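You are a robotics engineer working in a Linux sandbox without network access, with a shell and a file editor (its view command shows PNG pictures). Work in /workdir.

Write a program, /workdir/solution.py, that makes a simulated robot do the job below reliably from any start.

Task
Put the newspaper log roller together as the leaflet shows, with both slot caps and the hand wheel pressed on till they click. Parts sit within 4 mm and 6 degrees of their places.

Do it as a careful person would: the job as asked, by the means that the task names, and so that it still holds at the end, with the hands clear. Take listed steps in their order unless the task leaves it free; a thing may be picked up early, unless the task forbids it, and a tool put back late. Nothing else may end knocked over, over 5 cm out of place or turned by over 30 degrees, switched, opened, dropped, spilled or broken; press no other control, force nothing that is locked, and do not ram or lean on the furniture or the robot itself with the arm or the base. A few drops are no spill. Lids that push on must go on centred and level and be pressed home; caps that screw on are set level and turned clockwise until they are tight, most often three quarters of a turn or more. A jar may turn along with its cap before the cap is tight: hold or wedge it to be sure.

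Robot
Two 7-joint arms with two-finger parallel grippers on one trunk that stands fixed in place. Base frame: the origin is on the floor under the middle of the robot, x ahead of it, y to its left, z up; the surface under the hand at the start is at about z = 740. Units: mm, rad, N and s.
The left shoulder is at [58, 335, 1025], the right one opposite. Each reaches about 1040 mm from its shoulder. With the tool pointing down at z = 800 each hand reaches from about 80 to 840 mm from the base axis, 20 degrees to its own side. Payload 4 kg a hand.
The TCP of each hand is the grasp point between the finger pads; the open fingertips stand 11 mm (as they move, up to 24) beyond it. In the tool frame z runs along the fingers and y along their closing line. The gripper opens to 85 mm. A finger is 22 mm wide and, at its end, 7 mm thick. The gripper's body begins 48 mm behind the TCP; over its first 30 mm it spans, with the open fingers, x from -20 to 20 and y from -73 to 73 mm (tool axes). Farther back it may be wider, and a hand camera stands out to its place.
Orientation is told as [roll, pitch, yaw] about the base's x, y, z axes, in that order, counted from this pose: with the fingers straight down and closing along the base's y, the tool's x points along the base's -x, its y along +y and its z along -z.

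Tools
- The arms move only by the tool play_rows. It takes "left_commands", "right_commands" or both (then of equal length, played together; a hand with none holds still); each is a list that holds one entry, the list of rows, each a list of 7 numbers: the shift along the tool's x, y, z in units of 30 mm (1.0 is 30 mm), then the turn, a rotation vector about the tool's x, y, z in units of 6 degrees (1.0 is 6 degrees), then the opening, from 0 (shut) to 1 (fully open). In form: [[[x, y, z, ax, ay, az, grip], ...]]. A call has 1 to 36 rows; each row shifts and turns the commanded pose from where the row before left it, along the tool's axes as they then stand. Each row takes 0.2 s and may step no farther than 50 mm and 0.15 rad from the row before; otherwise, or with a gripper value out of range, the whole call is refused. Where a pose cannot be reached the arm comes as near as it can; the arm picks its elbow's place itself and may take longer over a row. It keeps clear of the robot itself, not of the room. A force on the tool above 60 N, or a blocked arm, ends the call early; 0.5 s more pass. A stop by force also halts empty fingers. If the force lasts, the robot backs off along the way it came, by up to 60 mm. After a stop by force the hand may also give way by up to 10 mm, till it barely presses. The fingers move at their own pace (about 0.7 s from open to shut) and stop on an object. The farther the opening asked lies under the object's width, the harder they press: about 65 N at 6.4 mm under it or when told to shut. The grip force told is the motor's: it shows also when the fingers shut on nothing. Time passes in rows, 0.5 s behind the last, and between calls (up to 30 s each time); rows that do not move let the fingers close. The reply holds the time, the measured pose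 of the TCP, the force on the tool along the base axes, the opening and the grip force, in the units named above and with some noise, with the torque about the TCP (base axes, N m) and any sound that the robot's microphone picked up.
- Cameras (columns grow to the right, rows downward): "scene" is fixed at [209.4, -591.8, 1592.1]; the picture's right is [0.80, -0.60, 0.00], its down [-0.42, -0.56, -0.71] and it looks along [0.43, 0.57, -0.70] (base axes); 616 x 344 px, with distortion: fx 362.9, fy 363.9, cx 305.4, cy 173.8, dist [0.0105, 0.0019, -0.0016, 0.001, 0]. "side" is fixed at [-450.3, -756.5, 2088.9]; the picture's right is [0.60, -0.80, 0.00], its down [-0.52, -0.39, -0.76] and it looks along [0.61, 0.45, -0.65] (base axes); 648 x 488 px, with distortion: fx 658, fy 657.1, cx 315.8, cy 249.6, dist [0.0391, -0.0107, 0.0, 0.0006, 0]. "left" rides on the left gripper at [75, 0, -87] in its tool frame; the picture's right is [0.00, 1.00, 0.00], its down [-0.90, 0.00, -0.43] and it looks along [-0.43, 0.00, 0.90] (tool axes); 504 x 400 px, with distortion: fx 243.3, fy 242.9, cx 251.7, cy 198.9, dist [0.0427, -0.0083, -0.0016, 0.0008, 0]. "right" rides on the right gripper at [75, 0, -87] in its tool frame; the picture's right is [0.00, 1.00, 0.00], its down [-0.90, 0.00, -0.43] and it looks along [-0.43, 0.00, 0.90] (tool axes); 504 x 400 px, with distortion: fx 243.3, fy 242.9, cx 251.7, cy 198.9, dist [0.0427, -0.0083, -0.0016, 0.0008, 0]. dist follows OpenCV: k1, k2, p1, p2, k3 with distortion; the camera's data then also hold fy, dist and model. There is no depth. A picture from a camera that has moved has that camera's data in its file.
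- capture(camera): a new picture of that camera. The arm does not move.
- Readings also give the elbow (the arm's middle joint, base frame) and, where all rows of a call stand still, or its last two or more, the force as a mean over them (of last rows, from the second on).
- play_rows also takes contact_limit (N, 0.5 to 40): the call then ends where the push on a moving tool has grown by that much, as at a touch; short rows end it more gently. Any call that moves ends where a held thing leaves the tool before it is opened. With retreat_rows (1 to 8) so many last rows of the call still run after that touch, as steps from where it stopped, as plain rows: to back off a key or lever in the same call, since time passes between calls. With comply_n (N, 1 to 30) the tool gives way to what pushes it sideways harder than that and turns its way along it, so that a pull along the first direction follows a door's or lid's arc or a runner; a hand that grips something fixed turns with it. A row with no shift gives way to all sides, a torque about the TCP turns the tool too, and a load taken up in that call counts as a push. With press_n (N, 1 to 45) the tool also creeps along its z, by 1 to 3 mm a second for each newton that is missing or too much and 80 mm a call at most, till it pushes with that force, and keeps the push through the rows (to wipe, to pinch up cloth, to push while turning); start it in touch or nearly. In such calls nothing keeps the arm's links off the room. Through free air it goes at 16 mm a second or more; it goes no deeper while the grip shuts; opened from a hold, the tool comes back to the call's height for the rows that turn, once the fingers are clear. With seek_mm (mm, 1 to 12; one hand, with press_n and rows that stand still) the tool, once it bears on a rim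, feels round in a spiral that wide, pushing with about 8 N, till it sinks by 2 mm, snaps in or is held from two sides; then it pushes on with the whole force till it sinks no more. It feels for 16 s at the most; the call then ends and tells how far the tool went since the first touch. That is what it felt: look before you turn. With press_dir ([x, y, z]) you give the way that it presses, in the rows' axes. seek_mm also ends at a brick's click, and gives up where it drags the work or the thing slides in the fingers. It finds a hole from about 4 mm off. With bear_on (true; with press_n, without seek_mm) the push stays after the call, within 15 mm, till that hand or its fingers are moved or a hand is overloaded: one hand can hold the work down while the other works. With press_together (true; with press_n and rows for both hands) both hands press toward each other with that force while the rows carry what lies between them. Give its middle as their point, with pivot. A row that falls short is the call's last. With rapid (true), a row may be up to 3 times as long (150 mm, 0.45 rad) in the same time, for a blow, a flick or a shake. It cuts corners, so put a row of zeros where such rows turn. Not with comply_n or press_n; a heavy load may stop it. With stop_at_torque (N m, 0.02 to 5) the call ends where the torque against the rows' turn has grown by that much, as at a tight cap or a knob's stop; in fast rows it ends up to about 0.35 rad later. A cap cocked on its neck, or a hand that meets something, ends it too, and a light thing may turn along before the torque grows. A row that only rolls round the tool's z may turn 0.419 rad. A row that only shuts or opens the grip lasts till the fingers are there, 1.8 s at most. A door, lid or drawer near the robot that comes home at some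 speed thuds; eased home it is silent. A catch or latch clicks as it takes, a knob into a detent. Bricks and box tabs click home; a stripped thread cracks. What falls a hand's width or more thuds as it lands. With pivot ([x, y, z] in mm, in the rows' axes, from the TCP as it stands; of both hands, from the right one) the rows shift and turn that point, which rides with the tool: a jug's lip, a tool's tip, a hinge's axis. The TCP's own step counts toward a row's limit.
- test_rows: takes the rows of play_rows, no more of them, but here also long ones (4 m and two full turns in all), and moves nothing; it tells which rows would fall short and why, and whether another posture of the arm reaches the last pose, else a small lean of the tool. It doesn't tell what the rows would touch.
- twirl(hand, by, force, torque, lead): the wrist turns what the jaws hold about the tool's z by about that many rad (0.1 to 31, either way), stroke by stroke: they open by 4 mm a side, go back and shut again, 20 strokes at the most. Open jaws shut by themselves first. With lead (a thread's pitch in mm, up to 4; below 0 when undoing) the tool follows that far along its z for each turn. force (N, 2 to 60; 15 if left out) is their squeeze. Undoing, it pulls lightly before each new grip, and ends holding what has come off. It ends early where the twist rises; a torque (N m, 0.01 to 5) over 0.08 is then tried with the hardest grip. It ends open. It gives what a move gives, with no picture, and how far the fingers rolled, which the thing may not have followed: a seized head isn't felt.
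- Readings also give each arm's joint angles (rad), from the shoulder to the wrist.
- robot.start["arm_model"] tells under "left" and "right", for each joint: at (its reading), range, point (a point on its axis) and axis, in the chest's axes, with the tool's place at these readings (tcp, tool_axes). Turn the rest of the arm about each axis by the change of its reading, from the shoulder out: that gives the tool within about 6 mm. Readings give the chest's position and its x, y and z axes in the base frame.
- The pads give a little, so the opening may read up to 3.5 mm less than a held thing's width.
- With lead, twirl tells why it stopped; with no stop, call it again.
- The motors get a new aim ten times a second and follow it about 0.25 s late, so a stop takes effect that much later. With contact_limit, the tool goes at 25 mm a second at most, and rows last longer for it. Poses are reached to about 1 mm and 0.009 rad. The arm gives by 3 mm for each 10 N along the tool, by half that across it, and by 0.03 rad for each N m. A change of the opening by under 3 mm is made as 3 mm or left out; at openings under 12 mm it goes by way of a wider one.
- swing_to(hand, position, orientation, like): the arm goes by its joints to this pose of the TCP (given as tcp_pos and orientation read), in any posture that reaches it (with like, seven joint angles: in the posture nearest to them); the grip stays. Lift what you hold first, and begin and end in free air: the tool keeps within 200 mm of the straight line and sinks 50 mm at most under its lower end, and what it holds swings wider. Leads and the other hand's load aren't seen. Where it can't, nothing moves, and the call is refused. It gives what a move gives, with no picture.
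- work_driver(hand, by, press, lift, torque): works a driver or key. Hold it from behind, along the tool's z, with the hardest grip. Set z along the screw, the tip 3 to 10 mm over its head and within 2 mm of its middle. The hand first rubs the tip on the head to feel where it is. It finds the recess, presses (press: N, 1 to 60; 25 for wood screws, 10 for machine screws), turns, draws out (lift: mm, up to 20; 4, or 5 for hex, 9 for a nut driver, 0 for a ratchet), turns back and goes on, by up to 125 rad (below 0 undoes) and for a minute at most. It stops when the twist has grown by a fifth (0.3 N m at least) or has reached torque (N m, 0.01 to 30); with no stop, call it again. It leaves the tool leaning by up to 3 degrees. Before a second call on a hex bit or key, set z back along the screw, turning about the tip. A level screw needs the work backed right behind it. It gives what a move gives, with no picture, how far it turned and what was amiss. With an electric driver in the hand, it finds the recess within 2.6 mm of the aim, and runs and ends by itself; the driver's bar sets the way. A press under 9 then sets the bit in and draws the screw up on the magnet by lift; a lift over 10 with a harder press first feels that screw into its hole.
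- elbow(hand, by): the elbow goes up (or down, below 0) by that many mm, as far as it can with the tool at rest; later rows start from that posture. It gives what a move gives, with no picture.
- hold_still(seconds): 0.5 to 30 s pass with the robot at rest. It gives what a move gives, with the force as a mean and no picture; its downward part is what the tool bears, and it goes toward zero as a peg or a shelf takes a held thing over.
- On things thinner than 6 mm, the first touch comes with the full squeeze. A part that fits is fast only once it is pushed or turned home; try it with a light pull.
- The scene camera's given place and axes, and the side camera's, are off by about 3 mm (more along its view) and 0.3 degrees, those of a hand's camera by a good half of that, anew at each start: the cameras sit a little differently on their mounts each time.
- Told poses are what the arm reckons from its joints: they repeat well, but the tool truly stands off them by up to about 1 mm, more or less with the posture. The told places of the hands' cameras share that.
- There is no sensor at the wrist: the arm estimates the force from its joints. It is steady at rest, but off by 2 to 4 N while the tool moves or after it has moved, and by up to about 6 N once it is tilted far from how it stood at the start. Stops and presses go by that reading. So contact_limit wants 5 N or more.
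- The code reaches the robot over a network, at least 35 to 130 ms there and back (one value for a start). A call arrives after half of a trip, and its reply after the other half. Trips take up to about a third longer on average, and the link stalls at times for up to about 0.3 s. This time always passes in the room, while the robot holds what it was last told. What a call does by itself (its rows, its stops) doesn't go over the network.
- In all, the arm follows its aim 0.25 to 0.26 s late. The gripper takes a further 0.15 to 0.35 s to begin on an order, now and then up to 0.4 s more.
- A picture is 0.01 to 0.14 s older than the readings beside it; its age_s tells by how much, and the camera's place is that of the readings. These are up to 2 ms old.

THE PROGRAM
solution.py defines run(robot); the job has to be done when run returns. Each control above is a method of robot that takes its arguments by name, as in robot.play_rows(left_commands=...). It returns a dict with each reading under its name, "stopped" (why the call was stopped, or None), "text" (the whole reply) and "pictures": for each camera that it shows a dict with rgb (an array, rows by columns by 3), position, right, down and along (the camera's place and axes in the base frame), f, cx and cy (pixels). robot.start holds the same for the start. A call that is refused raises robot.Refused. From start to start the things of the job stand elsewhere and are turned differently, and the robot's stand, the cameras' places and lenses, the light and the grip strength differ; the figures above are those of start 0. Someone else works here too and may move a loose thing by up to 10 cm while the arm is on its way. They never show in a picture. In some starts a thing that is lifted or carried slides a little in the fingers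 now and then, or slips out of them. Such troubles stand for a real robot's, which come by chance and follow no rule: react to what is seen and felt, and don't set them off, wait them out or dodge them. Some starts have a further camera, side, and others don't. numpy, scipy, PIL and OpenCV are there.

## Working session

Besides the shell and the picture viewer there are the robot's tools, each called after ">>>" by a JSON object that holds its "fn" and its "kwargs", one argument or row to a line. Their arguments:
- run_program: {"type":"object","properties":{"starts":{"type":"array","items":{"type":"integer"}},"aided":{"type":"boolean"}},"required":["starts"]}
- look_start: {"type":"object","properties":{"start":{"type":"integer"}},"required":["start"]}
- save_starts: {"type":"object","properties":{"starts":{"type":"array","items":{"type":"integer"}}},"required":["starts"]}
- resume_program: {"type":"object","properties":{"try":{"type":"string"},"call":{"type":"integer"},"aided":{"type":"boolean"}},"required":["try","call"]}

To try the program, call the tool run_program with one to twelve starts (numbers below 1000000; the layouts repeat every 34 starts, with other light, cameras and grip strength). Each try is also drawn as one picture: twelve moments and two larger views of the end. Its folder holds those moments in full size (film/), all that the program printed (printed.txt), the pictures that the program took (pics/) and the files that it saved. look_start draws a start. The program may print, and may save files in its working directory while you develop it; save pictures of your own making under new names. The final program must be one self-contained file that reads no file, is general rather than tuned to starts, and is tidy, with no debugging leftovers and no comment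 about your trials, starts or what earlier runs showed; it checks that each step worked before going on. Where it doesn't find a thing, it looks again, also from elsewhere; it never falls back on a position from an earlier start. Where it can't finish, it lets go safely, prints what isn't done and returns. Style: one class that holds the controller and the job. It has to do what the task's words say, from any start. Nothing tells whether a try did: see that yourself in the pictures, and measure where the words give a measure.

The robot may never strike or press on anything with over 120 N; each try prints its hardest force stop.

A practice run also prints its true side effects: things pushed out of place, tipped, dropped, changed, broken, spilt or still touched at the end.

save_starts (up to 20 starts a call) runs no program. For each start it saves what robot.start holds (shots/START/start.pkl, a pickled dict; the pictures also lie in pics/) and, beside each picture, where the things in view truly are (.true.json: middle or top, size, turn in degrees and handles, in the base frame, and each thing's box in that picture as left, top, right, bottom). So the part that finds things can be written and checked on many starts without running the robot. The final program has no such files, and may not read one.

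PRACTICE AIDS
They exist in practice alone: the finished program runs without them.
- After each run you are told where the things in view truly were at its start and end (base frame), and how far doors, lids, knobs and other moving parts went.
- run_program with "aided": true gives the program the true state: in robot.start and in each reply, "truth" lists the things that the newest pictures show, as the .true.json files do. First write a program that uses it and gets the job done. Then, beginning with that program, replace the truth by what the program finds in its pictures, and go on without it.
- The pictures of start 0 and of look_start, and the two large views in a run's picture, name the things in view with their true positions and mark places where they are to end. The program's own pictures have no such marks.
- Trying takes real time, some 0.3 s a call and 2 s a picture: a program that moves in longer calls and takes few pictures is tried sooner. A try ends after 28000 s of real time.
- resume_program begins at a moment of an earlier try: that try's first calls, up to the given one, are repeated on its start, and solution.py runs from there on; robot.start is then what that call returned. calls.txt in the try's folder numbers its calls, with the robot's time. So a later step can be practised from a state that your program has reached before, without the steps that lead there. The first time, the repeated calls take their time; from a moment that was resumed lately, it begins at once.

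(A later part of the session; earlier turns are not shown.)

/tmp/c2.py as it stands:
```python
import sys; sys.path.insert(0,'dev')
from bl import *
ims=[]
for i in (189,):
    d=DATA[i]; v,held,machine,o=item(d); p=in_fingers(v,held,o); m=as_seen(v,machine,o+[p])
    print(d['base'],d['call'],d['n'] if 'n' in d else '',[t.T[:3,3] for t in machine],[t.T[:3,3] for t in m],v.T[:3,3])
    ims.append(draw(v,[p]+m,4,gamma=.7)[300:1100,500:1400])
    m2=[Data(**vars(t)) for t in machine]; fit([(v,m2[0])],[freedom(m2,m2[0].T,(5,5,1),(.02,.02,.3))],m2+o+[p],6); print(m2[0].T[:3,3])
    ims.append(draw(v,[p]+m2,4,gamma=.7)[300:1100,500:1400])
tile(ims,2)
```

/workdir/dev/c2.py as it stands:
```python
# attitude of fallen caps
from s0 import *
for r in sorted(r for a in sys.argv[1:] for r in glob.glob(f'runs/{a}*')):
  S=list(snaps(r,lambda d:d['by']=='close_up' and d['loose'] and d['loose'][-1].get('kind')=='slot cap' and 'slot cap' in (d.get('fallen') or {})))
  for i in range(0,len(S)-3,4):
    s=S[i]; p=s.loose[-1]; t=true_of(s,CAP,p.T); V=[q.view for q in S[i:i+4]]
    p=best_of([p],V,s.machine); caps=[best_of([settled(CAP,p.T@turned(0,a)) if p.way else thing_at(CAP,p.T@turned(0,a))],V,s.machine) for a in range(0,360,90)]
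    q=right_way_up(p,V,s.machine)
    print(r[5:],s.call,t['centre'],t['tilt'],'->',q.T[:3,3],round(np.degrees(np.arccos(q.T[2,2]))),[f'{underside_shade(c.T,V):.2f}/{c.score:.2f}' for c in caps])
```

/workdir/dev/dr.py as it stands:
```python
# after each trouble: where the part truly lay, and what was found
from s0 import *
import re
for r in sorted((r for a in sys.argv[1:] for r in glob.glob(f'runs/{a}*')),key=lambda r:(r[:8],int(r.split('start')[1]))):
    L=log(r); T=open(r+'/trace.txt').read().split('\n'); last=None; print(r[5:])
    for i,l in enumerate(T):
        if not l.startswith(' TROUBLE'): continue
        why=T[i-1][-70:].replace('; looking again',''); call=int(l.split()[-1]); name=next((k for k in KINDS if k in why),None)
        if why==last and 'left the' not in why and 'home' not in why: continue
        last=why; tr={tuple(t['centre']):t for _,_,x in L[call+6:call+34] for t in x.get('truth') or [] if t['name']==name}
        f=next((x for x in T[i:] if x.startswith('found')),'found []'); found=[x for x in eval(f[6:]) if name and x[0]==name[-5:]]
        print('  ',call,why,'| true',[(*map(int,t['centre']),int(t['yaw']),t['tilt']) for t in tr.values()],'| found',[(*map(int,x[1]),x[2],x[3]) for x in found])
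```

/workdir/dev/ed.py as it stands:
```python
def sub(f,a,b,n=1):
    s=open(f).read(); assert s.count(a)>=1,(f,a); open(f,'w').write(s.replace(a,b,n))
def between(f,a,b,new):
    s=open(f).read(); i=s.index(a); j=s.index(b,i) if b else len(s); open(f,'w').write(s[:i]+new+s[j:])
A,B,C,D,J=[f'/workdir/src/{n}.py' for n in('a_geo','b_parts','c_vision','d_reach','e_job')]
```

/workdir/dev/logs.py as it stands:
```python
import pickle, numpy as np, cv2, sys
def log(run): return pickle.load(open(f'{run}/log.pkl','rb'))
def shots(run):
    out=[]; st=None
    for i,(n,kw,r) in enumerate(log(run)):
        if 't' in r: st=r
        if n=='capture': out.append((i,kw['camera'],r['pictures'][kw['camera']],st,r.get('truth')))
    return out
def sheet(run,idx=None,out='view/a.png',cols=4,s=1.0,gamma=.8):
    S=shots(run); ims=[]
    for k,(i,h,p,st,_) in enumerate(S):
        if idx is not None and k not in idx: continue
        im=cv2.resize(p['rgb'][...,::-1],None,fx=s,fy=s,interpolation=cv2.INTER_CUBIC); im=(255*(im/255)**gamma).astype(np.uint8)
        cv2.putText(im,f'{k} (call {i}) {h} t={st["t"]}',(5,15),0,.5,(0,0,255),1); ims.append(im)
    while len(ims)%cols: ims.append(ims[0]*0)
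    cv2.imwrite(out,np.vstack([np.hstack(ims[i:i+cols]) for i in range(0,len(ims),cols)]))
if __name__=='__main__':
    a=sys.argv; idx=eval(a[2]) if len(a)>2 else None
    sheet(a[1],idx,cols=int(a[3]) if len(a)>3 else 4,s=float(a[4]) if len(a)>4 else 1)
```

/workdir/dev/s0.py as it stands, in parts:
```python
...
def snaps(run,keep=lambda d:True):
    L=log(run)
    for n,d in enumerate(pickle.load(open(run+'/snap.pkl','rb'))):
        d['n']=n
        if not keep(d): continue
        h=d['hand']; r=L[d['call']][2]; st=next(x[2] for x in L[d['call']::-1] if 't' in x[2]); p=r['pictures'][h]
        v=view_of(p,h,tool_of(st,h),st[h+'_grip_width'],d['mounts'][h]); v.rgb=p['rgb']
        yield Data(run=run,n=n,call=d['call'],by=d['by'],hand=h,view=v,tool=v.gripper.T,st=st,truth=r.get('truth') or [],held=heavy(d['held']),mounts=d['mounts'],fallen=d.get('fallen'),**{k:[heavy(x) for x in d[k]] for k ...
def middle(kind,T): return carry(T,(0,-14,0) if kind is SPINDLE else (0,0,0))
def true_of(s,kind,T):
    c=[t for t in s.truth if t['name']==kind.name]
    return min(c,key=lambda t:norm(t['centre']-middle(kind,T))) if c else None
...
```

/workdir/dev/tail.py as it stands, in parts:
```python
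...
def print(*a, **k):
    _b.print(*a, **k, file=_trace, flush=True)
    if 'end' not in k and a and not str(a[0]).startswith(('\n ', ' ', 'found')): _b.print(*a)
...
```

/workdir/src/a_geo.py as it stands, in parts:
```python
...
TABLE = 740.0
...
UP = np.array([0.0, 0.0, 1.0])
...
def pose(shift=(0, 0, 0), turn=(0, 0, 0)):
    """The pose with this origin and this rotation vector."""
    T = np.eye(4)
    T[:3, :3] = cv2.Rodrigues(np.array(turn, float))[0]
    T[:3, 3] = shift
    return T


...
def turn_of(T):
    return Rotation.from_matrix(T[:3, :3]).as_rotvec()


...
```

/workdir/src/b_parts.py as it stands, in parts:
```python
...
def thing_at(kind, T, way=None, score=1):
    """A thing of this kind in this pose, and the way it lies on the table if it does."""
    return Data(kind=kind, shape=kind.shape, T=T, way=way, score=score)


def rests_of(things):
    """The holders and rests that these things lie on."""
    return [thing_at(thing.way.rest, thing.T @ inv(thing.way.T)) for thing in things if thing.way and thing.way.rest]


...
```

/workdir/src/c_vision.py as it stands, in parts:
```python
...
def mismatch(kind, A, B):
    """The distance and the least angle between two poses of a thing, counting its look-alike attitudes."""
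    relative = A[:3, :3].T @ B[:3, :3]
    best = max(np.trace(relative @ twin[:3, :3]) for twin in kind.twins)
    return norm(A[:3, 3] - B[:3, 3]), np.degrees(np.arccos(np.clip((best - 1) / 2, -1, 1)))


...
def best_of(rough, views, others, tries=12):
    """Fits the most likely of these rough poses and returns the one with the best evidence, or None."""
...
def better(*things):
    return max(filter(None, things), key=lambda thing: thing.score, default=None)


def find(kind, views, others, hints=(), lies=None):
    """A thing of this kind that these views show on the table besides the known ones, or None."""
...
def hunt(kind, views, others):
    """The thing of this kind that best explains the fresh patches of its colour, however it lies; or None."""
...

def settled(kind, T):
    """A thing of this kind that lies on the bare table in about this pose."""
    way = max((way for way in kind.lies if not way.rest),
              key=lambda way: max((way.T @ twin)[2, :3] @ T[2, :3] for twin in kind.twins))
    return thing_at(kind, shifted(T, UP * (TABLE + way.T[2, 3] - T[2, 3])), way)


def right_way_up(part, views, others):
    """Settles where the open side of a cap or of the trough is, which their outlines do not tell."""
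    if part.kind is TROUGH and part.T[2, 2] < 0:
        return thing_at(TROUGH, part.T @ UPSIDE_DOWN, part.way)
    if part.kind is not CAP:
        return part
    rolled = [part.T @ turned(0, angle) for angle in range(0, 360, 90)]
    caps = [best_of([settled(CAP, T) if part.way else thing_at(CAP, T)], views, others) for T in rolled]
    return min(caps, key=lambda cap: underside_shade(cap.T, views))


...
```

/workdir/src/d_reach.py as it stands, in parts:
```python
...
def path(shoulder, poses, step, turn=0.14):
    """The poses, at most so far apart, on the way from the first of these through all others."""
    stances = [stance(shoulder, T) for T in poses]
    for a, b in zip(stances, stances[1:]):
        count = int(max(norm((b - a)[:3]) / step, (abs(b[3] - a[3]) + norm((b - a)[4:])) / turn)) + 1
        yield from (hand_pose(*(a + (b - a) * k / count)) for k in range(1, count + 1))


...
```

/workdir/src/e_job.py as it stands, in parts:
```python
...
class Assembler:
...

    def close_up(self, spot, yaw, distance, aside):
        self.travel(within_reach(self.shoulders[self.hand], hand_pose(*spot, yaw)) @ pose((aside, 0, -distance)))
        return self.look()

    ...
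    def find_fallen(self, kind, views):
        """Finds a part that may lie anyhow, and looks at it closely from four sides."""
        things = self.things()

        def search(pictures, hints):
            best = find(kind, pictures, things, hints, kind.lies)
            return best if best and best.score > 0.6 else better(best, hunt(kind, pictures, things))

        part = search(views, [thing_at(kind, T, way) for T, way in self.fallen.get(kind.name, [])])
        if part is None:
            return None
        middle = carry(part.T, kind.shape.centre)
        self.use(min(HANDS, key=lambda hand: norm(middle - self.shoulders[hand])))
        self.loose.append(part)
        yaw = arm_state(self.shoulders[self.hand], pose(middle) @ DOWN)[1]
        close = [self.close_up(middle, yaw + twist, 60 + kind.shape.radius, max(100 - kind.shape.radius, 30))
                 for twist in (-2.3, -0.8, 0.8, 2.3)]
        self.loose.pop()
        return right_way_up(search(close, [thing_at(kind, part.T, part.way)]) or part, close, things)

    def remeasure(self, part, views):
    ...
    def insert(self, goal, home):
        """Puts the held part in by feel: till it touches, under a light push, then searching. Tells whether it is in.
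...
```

>>> {"fn": "run_program", "kwargs": {
  "starts": [22,19,21,3,7],
  "aided": true
}}

```text
start 22: the program ran to its end; ended at 1045 s after 551 calls; force stops 0; side effects: none; picture: runs/025_start22/film.png
truly, at the start (base frame, mm): side cheek middle [808.0, 367.0, 808.0], turned -60.0 degrees; side cheek middle [834.0, 322.0, 808.0], turned -60.0 degrees; water trough middle [647.0, 206.0, 754.0], turned -1.0 degrees; feed board middle [619.0, 280.0, 746.0], turned 179.0 degrees; winding spindle middle [560.0, -236.0, 759.0], turned -89.0 degrees; pressure roller middle [549.0, -292.0, 764.0], turned -89.0 degrees; slot cap middle [510.0, 91.0, 748.0], turned 112.0 degrees; slot cap middle [510.0, 425.0, 748.0], turned 166.0 degrees; hand wheel middle [734.0, -394.0, 772.0], turned -30.0 degrees; shaft rest middle [548.0, -264.0, 752.0], turned -89.0 degrees
truly, at the end (base frame, mm): side cheek middle [640.0, -112.0, 818.0], turned -90.0 degrees; side cheek middle [640.0, 113.0, 818.0], turned -90.0 degrees; water trough middle [640.0, -1.0, 772.0], turned -90.0 degrees; feed board middle [580.0, 0.0, 809.0], turned 90.0 degrees; winding spindle middle [641.0, -13.0, 820.0], turned -180.0 degrees; pressure roller middle [641.0, 0.0, 846.0], turned 0.0 degrees; slot cap middle [640.0, -112.0, 876.0], turned 90.0 degrees; slot cap middle [640.0, 113.0, 876.0], turned -90.0 degrees; hand wheel middle [641.0, -150.0, 820.0], turned 0.0 degrees
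the water trough has left the fingers; looking again
the winding spindle has left the fingers; looking again
the slot cap is no longer where it was; looking again
the slot cap has left the fingers; looking again
the slot cap has left the fingers; looking again
the feed board has left the fingers; looking again
there is no way to take the feed board up; looking again
The log roller is put together.
cpu 106.8 calls 552 pictures 160

start 19: the program ran to its end; ended at 980 s after 520 calls; force stops 0; side effects: none; picture: runs/025_start19/film.png
truly, at the start (base frame, mm): side cheek middle [703.0, 413.0, 808.0], turned -84.0 degrees; side cheek middle [708.0, 361.0, 808.0], turned -84.0 degrees; water trough middle [590.0, 185.0, 754.0], turned 29.0 degrees; feed board middle [656.0, 525.0, 746.0], turned 157.0 degrees; winding spindle middle [693.0, -198.0, 759.0], turned -93.0 degrees; pressure roller middle [677.0, -253.0, 764.0], turned -93.0 degrees; slot cap middle [452.0, 348.0, 748.0], turned 64.0 degrees; slot cap middle [758.0, 278.0, 748.0], turned 161.0 degrees; hand wheel middle [805.0, -374.0, 772.0], turned 7.0 degrees; shaft rest middle [678.0, -225.0, 752.0], turned -93.0 degrees
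truly, at the end (base frame, mm): side cheek middle [690.0, 112.0, 818.0], turned -90.0 degrees; side cheek middle [690.0, -112.0, 818.0], turned -90.0 degrees; water trough middle [690.0, 0.0, 772.0], turned 90.0 degrees; feed board middle [630.0, 0.0, 809.0], turned 90.0 degrees; winding spindle middle [690.0, -14.0, 820.0], turned 180.0 degrees; pressure roller middle [690.0, 0.0, 847.0], turned 0.0 degrees; slot cap middle [690.0, 113.0, 876.0], turned 90.0 degrees; slot cap middle [690.0, -112.0, 876.0], turned -90.0 degrees; hand wheel middle [689.0, -151.0, 820.0], turned 180.0 degrees
the water trough has left the fingers; looking again
the pressure roller has left the fingers; looking again
the slot cap has left the fingers; looking again
the feed board has left the fingers; looking again
the hand wheel has left the fingers; looking again
The log roller is put together.
cpu 84.3 calls 521 pictures 144

start 21: the program ran to its end; ended at 1424 s after 727 calls; force stops 0; side effects: none; picture: runs/025_start21/film.png
truly, at the start (base frame, mm): side cheek middle [767.0, 433.0, 808.0], turned -75.0 degrees; side cheek middle [781.0, 382.0, 808.0], turned -75.0 degrees; water trough middle [524.0, 215.0, 754.0], turned -146.0 degrees; feed board middle [851.0, 241.0, 746.0], turned 149.0 degrees; winding spindle middle [671.0, -235.0, 759.0], turned -93.0 degrees; pressure roller middle [655.0, -290.0, 764.0], turned -93.0 degrees; slot cap middle [471.0, 50.0, 748.0], turned 139.0 degrees; slot cap middle [560.0, 469.0, 748.0], turned -32.0 degrees; hand wheel middle [613.0, -387.0, 772.0], turned 5.0 degrees; shaft rest middle [657.0, -262.0, 752.0], turned -93.0 degrees
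truly, at the end (base frame, mm): side cheek middle [640.0, 112.0, 818.0], turned -90.0 degrees; side cheek middle [640.0, -112.0, 818.0], turned -90.0 degrees; water trough middle [641.0, -1.0, 772.0], turned 90.0 degrees; feed board middle [580.0, 0.0, 809.0], turned 90.0 degrees; winding spindle middle [640.0, -13.0, 820.0], turned -180.0 degrees; pressure roller middle [640.0, -1.0, 846.0], turned 0.0 degrees; slot cap middle [640.0, -112.0, 876.0], turned 90.0 degrees; slot cap middle [640.0, 112.0, 876.0], turned -90.0 degrees; hand wheel middle [640.0, -150.0, 820.0], turned 0.0 degrees; wheel rest middle [612.0, -394.0, 749.0], turned -85.0 degrees
the water trough has left the fingers; looking again
the water trough has left the fingers; looking again
the side cheek has left the fingers; looking again
the winding spindle has left the fingers; looking again
the pressure roller has left the fingers; looking again
there is no way to take the pressure roller up; looking again
there is no way to take the pressure roller up; looking again
the slot cap has left the fingers; looking again
the slot cap has left the fingers; looking again
the feed board has left the fingers; looking again
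the feed board has left the fingers; looking again
The log roller is put together.
cpu 142.2 calls 728 pictures 222

start 3: the program ran to its end; ended at 1135 s after 571 calls; force stops 0; side effects: none; picture: runs/025_start3/film.png
truly, at the start (base frame, mm): side cheek middle [719.0, 363.0, 808.0], turned -113.0 degrees; side cheek middle [699.0, 315.0, 808.0], turned -113.0 degrees; water trough middle [442.0, 239.0, 754.0], turned 60.0 degrees; feed board middle [572.0, 446.0, 746.0], turned 173.0 degrees; winding spindle middle [659.0, -178.0, 759.0], turned -99.0 degrees; pressure roller middle [637.0, -231.0, 764.0], turned -99.0 degrees; slot cap middle [782.0, 180.0, 748.0], turned 85.0 degrees; slot cap middle [763.0, 559.0, 748.0], turned -177.0 degrees; hand wheel middle [562.0, -330.0, 772.0], turned -27.0 degrees; cheek holder middle [709.0, 339.0, 753.0], turned -113.0 degrees; shaft rest middle [642.0, -203.0, 752.0], turned -99.0 degrees; wheel rest middle [558.0, -337.0, 749.0], turned -117.0 degrees
truly, at the end (base frame, mm): side cheek middle [640.0, 162.0, 818.0], turned -90.0 degrees; side cheek middle [640.0, -62.0, 818.0], turned 90.0 degrees; water trough middle [640.0, 50.0, 772.0], turned 90.0 degrees; feed board middle [580.0, 50.0, 809.0], turned 90.0 degrees; winding spindle middle [640.0, 36.0, 820.0], turned -180.0 degrees; pressure roller middle [640.0, 50.0, 846.0], turned 0.0 degrees; slot cap middle [640.0, -62.0, 876.0], turned 90.0 degrees; slot cap middle [640.0, 162.0, 876.0], turned 90.0 degrees; hand wheel middle [640.0, -101.0, 820.0], turned 0.0 degrees; wheel rest middle [558.0, -336.0, 749.0], turned -117.0 degrees
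the water trough has left the fingers; looking again
the water trough has left the fingers; looking again
the side cheek has left the fingers; looking again
the pressure roller has left the fingers; looking again
the slot cap has left the fingers; looking again
the slot cap has left the fingers; looking again
The log roller is put together.
cpu 88.3 calls 572 pictures 160

start 7: the program ran to its end; ended at 1358 s after 682 calls; force stops 0; side effects: none; picture: runs/025_start7/film.png
truly, at the start (base frame, mm): side cheek middle [770.0, 529.0, 808.0], turned -102.0 degrees; side cheek middle [759.0, 478.0, 808.0], turned -102.0 degrees; water trough middle [553.0, 284.0, 754.0], turned -175.0 degrees; feed board middle [656.0, 392.0, 746.0], turned -6.0 degrees; winding spindle middle [549.0, -113.0, 759.0], turned -81.0 degrees; pressure roller middle [545.0, -171.0, 764.0], turned -81.0 degrees; slot cap middle [603.0, 487.0, 748.0], turned -134.0 degrees; slot cap middle [627.0, 608.0, 748.0], turned 111.0 degrees; hand wheel middle [529.0, -305.0, 772.0], turned 28.0 degrees; shaft rest middle [541.0, -143.0, 752.0], turned -81.0 degrees; wheel rest middle [533.0, -311.0, 749.0], turned -62.0 degrees; cheek holder middle [764.0, 503.0, 753.0], turned -102.0 degrees
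truly, at the end (base frame, mm): side cheek middle [640.0, 212.0, 818.0], turned -90.0 degrees; side cheek middle [640.0, -13.0, 818.0], turned -90.0 degrees; water trough middle [640.0, 100.0, 772.0], turned 90.0 degrees; feed board middle [580.0, 100.0, 809.0], turned -90.0 degrees; winding spindle middle [640.0, 86.0, 820.0], turned -180.0 degrees; pressure roller middle [640.0, 98.0, 846.0], turned -180.0 degrees; slot cap middle [640.0, -14.0, 876.0], turned -90.0 degrees; slot cap middle [640.0, 213.0, 876.0], turned 90.0 degrees; hand wheel middle [641.0, -51.0, 820.0], turned -180.0 degrees; wheel rest middle [533.0, -311.0, 749.0], turned -61.0 degrees
the side cheek has left the fingers; looking again
the side cheek has left the fingers; looking again
the feed board has left the fingers; looking again
the feed board has left the fingers; looking again
the feed board is no longer where it was; looking again
the hand wheel has left the fingers; looking again
the hand wheel has left the fingers; looking again
the hand wheel has left the fingers; looking again
the hand wheel has left the fingers; looking again
The log roller is put together.
cpu 104.8 calls 683 pictures 207
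```

```bash
cd /workdir; python3 dev/dr.py 025 | cut -c1-260; python3 dev/c2.py 025 | cut -c1-200; python3 dev/ev.py 025 | cut -c1-200
```

```text
025_start3
   36 0.9 0.91 [0.1 0. ]the water trough has left the fingers | true [(457, 67, 754, 88, 0)] | found [(458, 68, 754, 0, 0.82)]
   83 the water trough has left the fingers | true [(457, 52, 754, 90, 0)] | found [(457, 53, 754, 0, 0.85)]
   149 the side cheek has left the fingers | true [(719, 363, 808, -113, 0), (503, -31, 756, -180, 99)] | found [(720, 364, 808, 0, 0.86), (501, -30, 753, None, 0.62)]
   276 the pressure roller has left the fingers | true [(654, -202, 774, -79, 88)] | found [(655, -202, 771, None, 0.64)]
   342 the slot cap has left the fingers | true [(782, -84, 749, 158, 90), (763, 559, 748, -177, 0)] | found [(765, 561, 748, 0, 0.87), (781, -84, 750, 1, 0.72)]
   436 the slot cap has left the fingers | true [(640, -63, 876, 90, 1), (636, 235, 748, 81, 0)] | found [(636, 235, 748, 0, 0.93)]
025_start7
   80 en 0.9 0.9 [0.2 0.3]the side cheek has left the fingers | true [(771, 529, 808, -102, 0), (640, -12, 818, -90, 0)] | found [(771, 529, 808, 0, 0.54)]
   125 the side cheek has left the fingers | true [(652, 232, 818, -88, 0), (640, -12, 818, -90, 0)] | found [(652, 233, 818, None, 0.57)]
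   280 en 1.0 1.0 [0.1 0. ]the feed board has left the fingers | true [(620, 368, 746, -20, 0)] | found [(619, 368, 746, 0, 0.71)]
   326 the feed board has left the fingers | true [(519, 167, 746, -87, 0)] | found [(519, 167, 746, 0, 0.73)]
   370  0.98 [1.1 0.3]the feed board is no longer where it was | true [(504, 227, 746, -88, 0)] | found [(503, 227, 746, 0, 0.7)]
   439  0.62 0.42 [0.4 0.5]the hand wheel has left the fingers | true [(650, -179, 767, 3, 90)] | found [(651, -179, 766, 3, 0.54)]
   485  0.73 0.69 [0.5 1.1]the hand wheel has left the fingers | true [(669, -164, 756, 165, 180)] | found [(670, -163, 756, 1, 0.52)]
   530 the hand wheel has left the fingers | true [] | found [(695, -426, 756, 1, 0.5)]
   575  0.83 0.77 [0.3 3.9]the hand wheel has left the fingers | true [(694, -428, 756, 156, 180)] | found [(694, -427, 756, 1, 0.51)]
025_start19
   34 the water trough has left the fingers | true [(591, 181, 754, 25, 0)] | found [(592, 182, 754, 0, 0.62)]
   161 the pressure roller has left the fingers | true [(664, -224, 773, -128, 88)] | found [(664, -224, 772, None, 0.7)]
   229 the slot cap has left the fingers | true [(452, 348, 748, 64, 0), (874, -157, 749, -5, 90)] | found [(453, 352, 748, 0, 0.82), (873, -156, 750, 1, 0.74)]
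   341 en 0.84 0.99 [1. 0.]the feed board has left the fingers | true [(654, 512, 746, 154, 0)] | found [(656, 513, 750, None, 0.66)]
   409 the hand wheel has left the fingers | true [(686, -259, 764, 30, 180)] | found [(685, -259, 761, None, 0.45)]
025_start21
   35 the water trough has left the fingers | true [(644, -4, 778, 99, 0)] | found [(644, -6, 778, None, 1.0)]
   88 .96 0.97 [2.4 6.4]the water trough has left the fingers | true [(641, -4, 778, 99, 0)] | found [(642, -4, 776, None, 0.57)]
   175 the side cheek has left the fingers | true [(636, 202, 756, -86, 81), (640, -112, 818, -90, 0)] | found [(636, 204, 753, None, 0.73)]
   246 the winding spindle has left the fingers | true [(640, -13, 820, 180, 90)] | found [(640, -1, 821, None, 0.42)]
   291 the pressure roller has left the fingers | true [(861, 4, 756, -180, 90)] | found [(862, 5, 753, None, 0.63)]
   325 there is no way to take the pressure roller up | true [(861, 4, 756, -180, 90)] | found [(865, 3, 750, None, 0.69)]
   416 the slot cap has left the fingers | true [(464, 19, 748, 138, 0), (560, 469, 748, -32, 0)] | found [(561, 470, 748, 0, 0.99), (464, 20, 748, 0, 0.86)]
   490 the slot cap has left the fingers | true [(640, -112, 876, 90, 0), (592, 407, 748, -56, 0)] | found [(592, 408, 748, 0, 0.79)]
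   566 the feed board has left the fingers | true [(543, 336, 746, -149, 0)] | found [(543, 337, 746, 0, 0.79)]
   611 n 0.99 1.0 [0.6 0. ]the feed board has left the fingers | true [(543, 336, 746, -148, 0)] | found [(542, 337, 746, 0, 0.76)]
025_start22
   35 the water trough has left the fingers | true [(664, 192, 754, -2, 0)] | found [(665, 190, 754, 0, 0.66)]
   142 the winding spindle has left the fingers | true [(640, -14, 820, 180, 90)] | found [(640, -1, 816, None, 0.72)]
   228 96 0.96 [2.4 0.3]the slot cap is no longer where it was | true [(458, 56, 748, 115, 0), (510, 425, 748, 166, 0)] | found [(513, 426, 748, 0, 0.93), (460, 57, 748, 0, 0.77)]
   265 the slot cap has left the fingers | true [(468, 31, 749, -80, 90), (510, 425, 748, 166, 0)] | found [(512, 426, 748, 0, 0.93), (467, 30, 750, 1, 0.52)]
   338 the slot cap has left the fingers | true [(640, -112, 876, 90, 0), (629, 198, 749, -37, 90)] | found [(627, 198, 749, 1, 0.54)]
   409 the feed board has left the fingers | true [(483, 170, 746, 105, 0)] | found [(483, 168, 742, None, 0.62)]
   446 there is no way to take the feed board up | true [(483, 170, 746, 105, 0)] | found [(484, 170, 747, None, 0.76)]
025_start19 258 [874.0, -157.0, 749.0] 90 -> [ 873.1 -156.3  749.5] 90 ['0.63/0.72', '0.19/0.74', '1.01/0.61', '1.44/0.74']
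025_start21 443 [464.0, 19.0, 748.0] 0 -> [464.1  20.2 748. ] 0 ['0.63/0.86', '0.87/0.38', '0.98/0.74', '0.97/0.39']
025_start21 519 [592.0, 407.0, 748.0] 0 -> [591.6 407.6 748. ] 0 ['0.63/0.79', '0.86/0.36', '0.97/0.68', '0.82/0.37']
025_start22 292 [468.0, 31.0, 749.0] 90 -> [467.4  30.4 749.5] 90 ['0.63/0.66', '0.20/0.52', '0.95/0.55', '0.99/0.54']
025_start22 368 [629.0, 198.0, 749.0] 90 -> [627.5 197.6 749.5] 90 ['0.63/0.61', '0.93/0.53', '0.95/0.52', '0.10/0.54']
025_start3 371 [782.0, -84.0, 749.0] 90 -> [781.2 -84.  749.5] 90 ['0.63/0.72', '0.84/0.71', '0.96/0.63', '0.07/0.72']
025_start3 466 [636.0, 235.0, 748.0] 0 -> [636.4 234.9 748. ] 0 ['0.63/0.93', '0.80/0.52', '0.94/0.79', '0.81/0.53']
025_start3 t=1135 worst=1.0 | seeks 1 pushes 2 troubles 6 
025_start7 t=1358 worst=2.2 roller [0, -2, -1] t90 cap [0, -2, 0] | seeks 0 pushes 1 troubles 9 
025_start19 t=980 worst=1.0 | seeks 0 pushes 0 troubles 5 
025_start21 t=1424 worst=1.4 trough [1, -1, 0] roller [0, -1, -1] t90 | seeks 2 pushes 3 troubles 11 
025_start22 t=1045 worst=1.4 spindle [1, 1, 0] t90 roller [1, 0, -1] t90 wheel [1, 1, 0] t90 | seeks 0 pushes 2 troubles 7 
```

```bash
cd /workdir; python3 - <<'E'
import sys; sys.path.insert(0,'dev')
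from ed import *
between(C,"def settled","def right_way_up",'''def settled(kind, T):
    """A thing of this kind that lies on the bare table, as near to this pose as it can."""
    way, twin = max(product([way for way in kind.lies if not way.rest], kind.twins),
                    key=lambda pair: (pair[0].T @ pair[1])[2, :3] @ T[2, :3])
    heading = turn_of(T @ inv(way.T @ twin))[2]
    return thing_at(kind, pose((*T[:2, 3], TABLE), UP * heading) @ way.T, way)


def at_rest(part, views, others):
    """The part as one that lies on the bare table if it nearly does, for its height is hard to see."""
    flat = settled(part.kind, part.T)
    if part.way or not np.less(mismatch(part.kind, flat.T, part.T), (7, 9)).all():
        return part
    return flat if best_of([flat], views, others).score > 0.7 * part.score else part


''')
sub(J,"""        return right_way_up(search(close, [thing_at(kind, part.T, part.way)]) or part, close, things)
""","""        part = search(close, [thing_at(kind, part.T, part.way)]) or part
        return right_way_up(at_rest(part, close, things), close, things)
""")
E
cat > dev/f1.py <<'E'
# find_fallen's close-up stage, offline: truth against result
from s0 import *
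for r in sorted(r for a in sys.argv[1:] for r in glob.glob(f'runs/{a}*')):
  S=list(snaps(r,lambda d:d['by']=='close_up' and d['loose'] and (d.get('fallen') or {})))
  i=0
  while i<len(S)-3:
    if S[i+3].n-S[i].n!=3: i+=1; continue
    s=S[i]; p=s.loose[-1]; kind=p.kind; t=true_of(S[i+3],kind,p.T); V=[q.view for q in S[i:i+4]]; i+=4
    things=s.machine+s.scenery+s.loose[:-1]+rests_of(s.loose[:-1])
    b=find(kind,V,things,[thing_at(kind,p.T,p.way)],kind.lies); b=b if b and b.score>.6 else better(b,hunt(kind,V,things)); b=b or p
    w=lambda q:q.way and [x is q.way for x in kind.lies].index(True)
    sb=f'{middle(kind,b.T)-t["centre"]} {w(b)} {b.score:.2f}' if t else '?'
    q=right_way_up(at_rest(b,V,things),V,things)
    print(r[5:],s.call,kind.name,t and (t['centre'],t['tilt']),'|',sb,'->',t and middle(kind,q.T)-t['centre'],w(q),round(q.score,2))
E
python3 dev/f1.py 025 | cut -c1-200
```

```text
025_start19 63 water trough ([591.0, 181.0, 754.0], 0) | [0.9 0.8 0. ] 0 0.62 -> [0.9 0.8 0. ] 0 0.62
025_start19 189 pressure roller ([664.0, -224.0, 773.0], 88) | [-0.4 -0.2 -0.9] None 0.70 -> [-0.4 -0.2 -0.9] None 0.7
025_start19 258 slot cap ([874.0, -157.0, 749.0], 90) | [ 0.3  0.4 -1. ] 0 0.73 -> [-0.9  0.7  0.5] 1 0.74
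025_start19 369 feed board ([654.0, 512.0, 746.0], 0) | [2.2 1.2 3.7] None 0.66 -> [2.  1.4 0. ] 0 0.61
025_start19 437 hand wheel ([686.0, -259.0, 764.0], 180) | [-0.8  0.4 -2.6] None 0.45 -> [-0.6  0.2 -8. ] 1 0.37
025_start21 64 water trough ([644.0, -4.0, 778.0], 0) | [-0.4 -2.4 -0.1] None 0.54 -> [-0.4 -2.4 -0.1] None 1
025_start21 117 water trough ([641.0, -4.0, 778.0], 0) | [ 0.9  0.5 -2.4] None 0.57 -> [ 0.9  0.5 -2.4] None 0.57
025_start21 203 side cheek ([636.0, 202.0, 756.0], 81) | [ 0.1  1.6 -2.6] None 0.73 -> [ 0.1  1.6 -2.6] None 0.73
025_start21 274 winding spindle ([640.0, -13.0, 820.0], 90) | [-0.2 -1.6  0.3] None 0.42 -> [-0.2 -1.6  0.3] None 0.42
025_start21 318 pressure roller ([861.0, 4.0, 756.0], 90) | [ 0.6  1.3 -2.6] None 0.63 -> [-0.2  1.   0. ] 1 0.6
025_start21 443 slot cap ([464.0, 19.0, 748.0], 0) | [0.2 1.2 0. ] 0 0.89 -> [ 0.1  1.2 -0. ] 0 0.86
025_start21 519 slot cap ([592.0, 407.0, 748.0], 0) | [-0.3  0.5  0. ] 0 0.79 -> [-0.4  0.6 -0. ] 0 0.79
025_start21 595 feed board ([543.0, 336.0, 746.0], 0) | [-0.1  0.8 -0. ] 0 0.79 -> [-0.1  0.8 -0. ] 0 0.79
025_start21 640 feed board ([543.0, 336.0, 746.0], 0) | [-0.6  1.1  0. ] 0 0.76 -> [-0.6  1.1  0. ] 0 0.76
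025_start22 63 water trough ([664.0, 192.0, 754.0], 0) | [ 0.9 -1.6  0. ] 0 0.66 -> [ 0.9 -1.6  0. ] 0 0.66
025_start22 173 winding spindle ([640.0, -14.0, 820.0], 90) | [ 0.3 -1.  -4.3] None 0.72 -> [ 0.3 -1.  -4.3] None 0.72
025_start22 292 slot cap ([468.0, 31.0, 749.0], 90) | [-0.8 -0.6 -1. ] 0 0.68 -> [-0.6 -0.7  0.5] 1 0.52
025_start22 368 slot cap ([629.0, 198.0, 749.0], 90) | [-1.1 -1.2 -1. ] 0 0.67 -> [-1.5 -0.4  0.5] 1 0.53
025_start22 438 feed board ([483.0, 170.0, 746.0], 0) | [-0.4 -1.7 -4.1] None 0.62 -> [-1.8 -2.2  0. ] 0 0.52
025_start3 65 water trough ([457.0, 67.0, 754.0], 0) | [0.5 0.6 0. ] 0 0.82 -> [0.5 0.6 0. ] 0 0.82
025_start3 111 water trough ([457.0, 52.0, 754.0], 0) | [0.3 0.8 0. ] 0 0.85 -> [0.3 0.8 0. ] 0 0.85
025_start3 178 side cheek ([503.0, -31.0, 756.0], 99) | [-1.8  0.9 -3. ] None 0.62 -> [-1.8  0.9 -3. ] None 0.62
025_start3 304 pressure roller ([654.0, -202.0, 774.0], 88) | [ 1.3  0.4 -3. ] None 0.64 -> [ 1.3  0.4 -3. ] None 0.64
025_start3 371 slot cap ([782.0, -84.0, 749.0], 90) | [-0.6 -0.2 -1. ] 0 0.71 -> [-0.8  0.   0.5] 1 0.71
025_start3 466 slot cap ([636.0, 235.0, 748.0], 0) | [ 0.4 -0.1  0. ] 0 0.93 -> [ 0.4 -0.1  0. ] 0 0.93
025_start7 108 side cheek ([771.0, 529.0, 808.0], 0) | [-0.3 -0.3 -0. ] 0 0.54 -> [-0.3 -0.3 -0. ] 0 0.54
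025_start7 155 side cheek ([652.0, 232.0, 818.0], 0) | [0.1 0.7 0.1] None 0.57 -> [0.1 0.7 0.1] None 0.57
025_start7 308 feed board ([620.0, 368.0, 746.0], 0) | [-0.9  0.1 -0. ] 0 0.71 -> [-0.9  0.1 -0. ] 0 0.71
025_start7 355 feed board ([519.0, 167.0, 746.0], 0) | [-0.5  0.4  0. ] 0 0.73 -> [-0.5  0.4  0. ] 0 0.73
025_start7 398 feed board ([504.0, 227.0, 746.0], 0) | [-0.7 -0.1 -0. ] 0 0.70 -> [-0.7 -0.1 -0. ] 0 0.7
025_start7 467 hand wheel ([650.0, -179.0, 767.0], 90) | [ 0.7  0.1 -1. ] 3 0.54 -> [ 0.7  0.1 -1. ] 3 0.54
025_start7 513 hand wheel ([669.0, -164.0, 756.0], 180) | [ 0.6  1.  -0. ] 1 0.52 -> [ 0.6  1.  -0. ] 1 0.52
025_start7 559 hand wheel None | ? -> None 1 0.5
025_start7 604 hand wheel ([694.0, -428.0, 756.0], 180) | [ 0.5  1.4 -0. ] 1 0.51 -> [ 0.5  1.4 -0. ] 1 0.51
```

```bash
cd /workdir && ls && wc -l src/*.py && ls runs 2>/dev/null | tail
```

```text
dev
pics
runs
shots
solution.py
src
start0
trace.txt
view
  142 src/a_geo.py
  183 src/b_parts.py
  527 src/c_vision.py
  193 src/d_reach.py
  506 src/e_job.py
 1551 total
023_start32
023_start33
024_start22
024_start29
024_start33
025_start19
025_start21
025_start22
025_start3
025_start7
```

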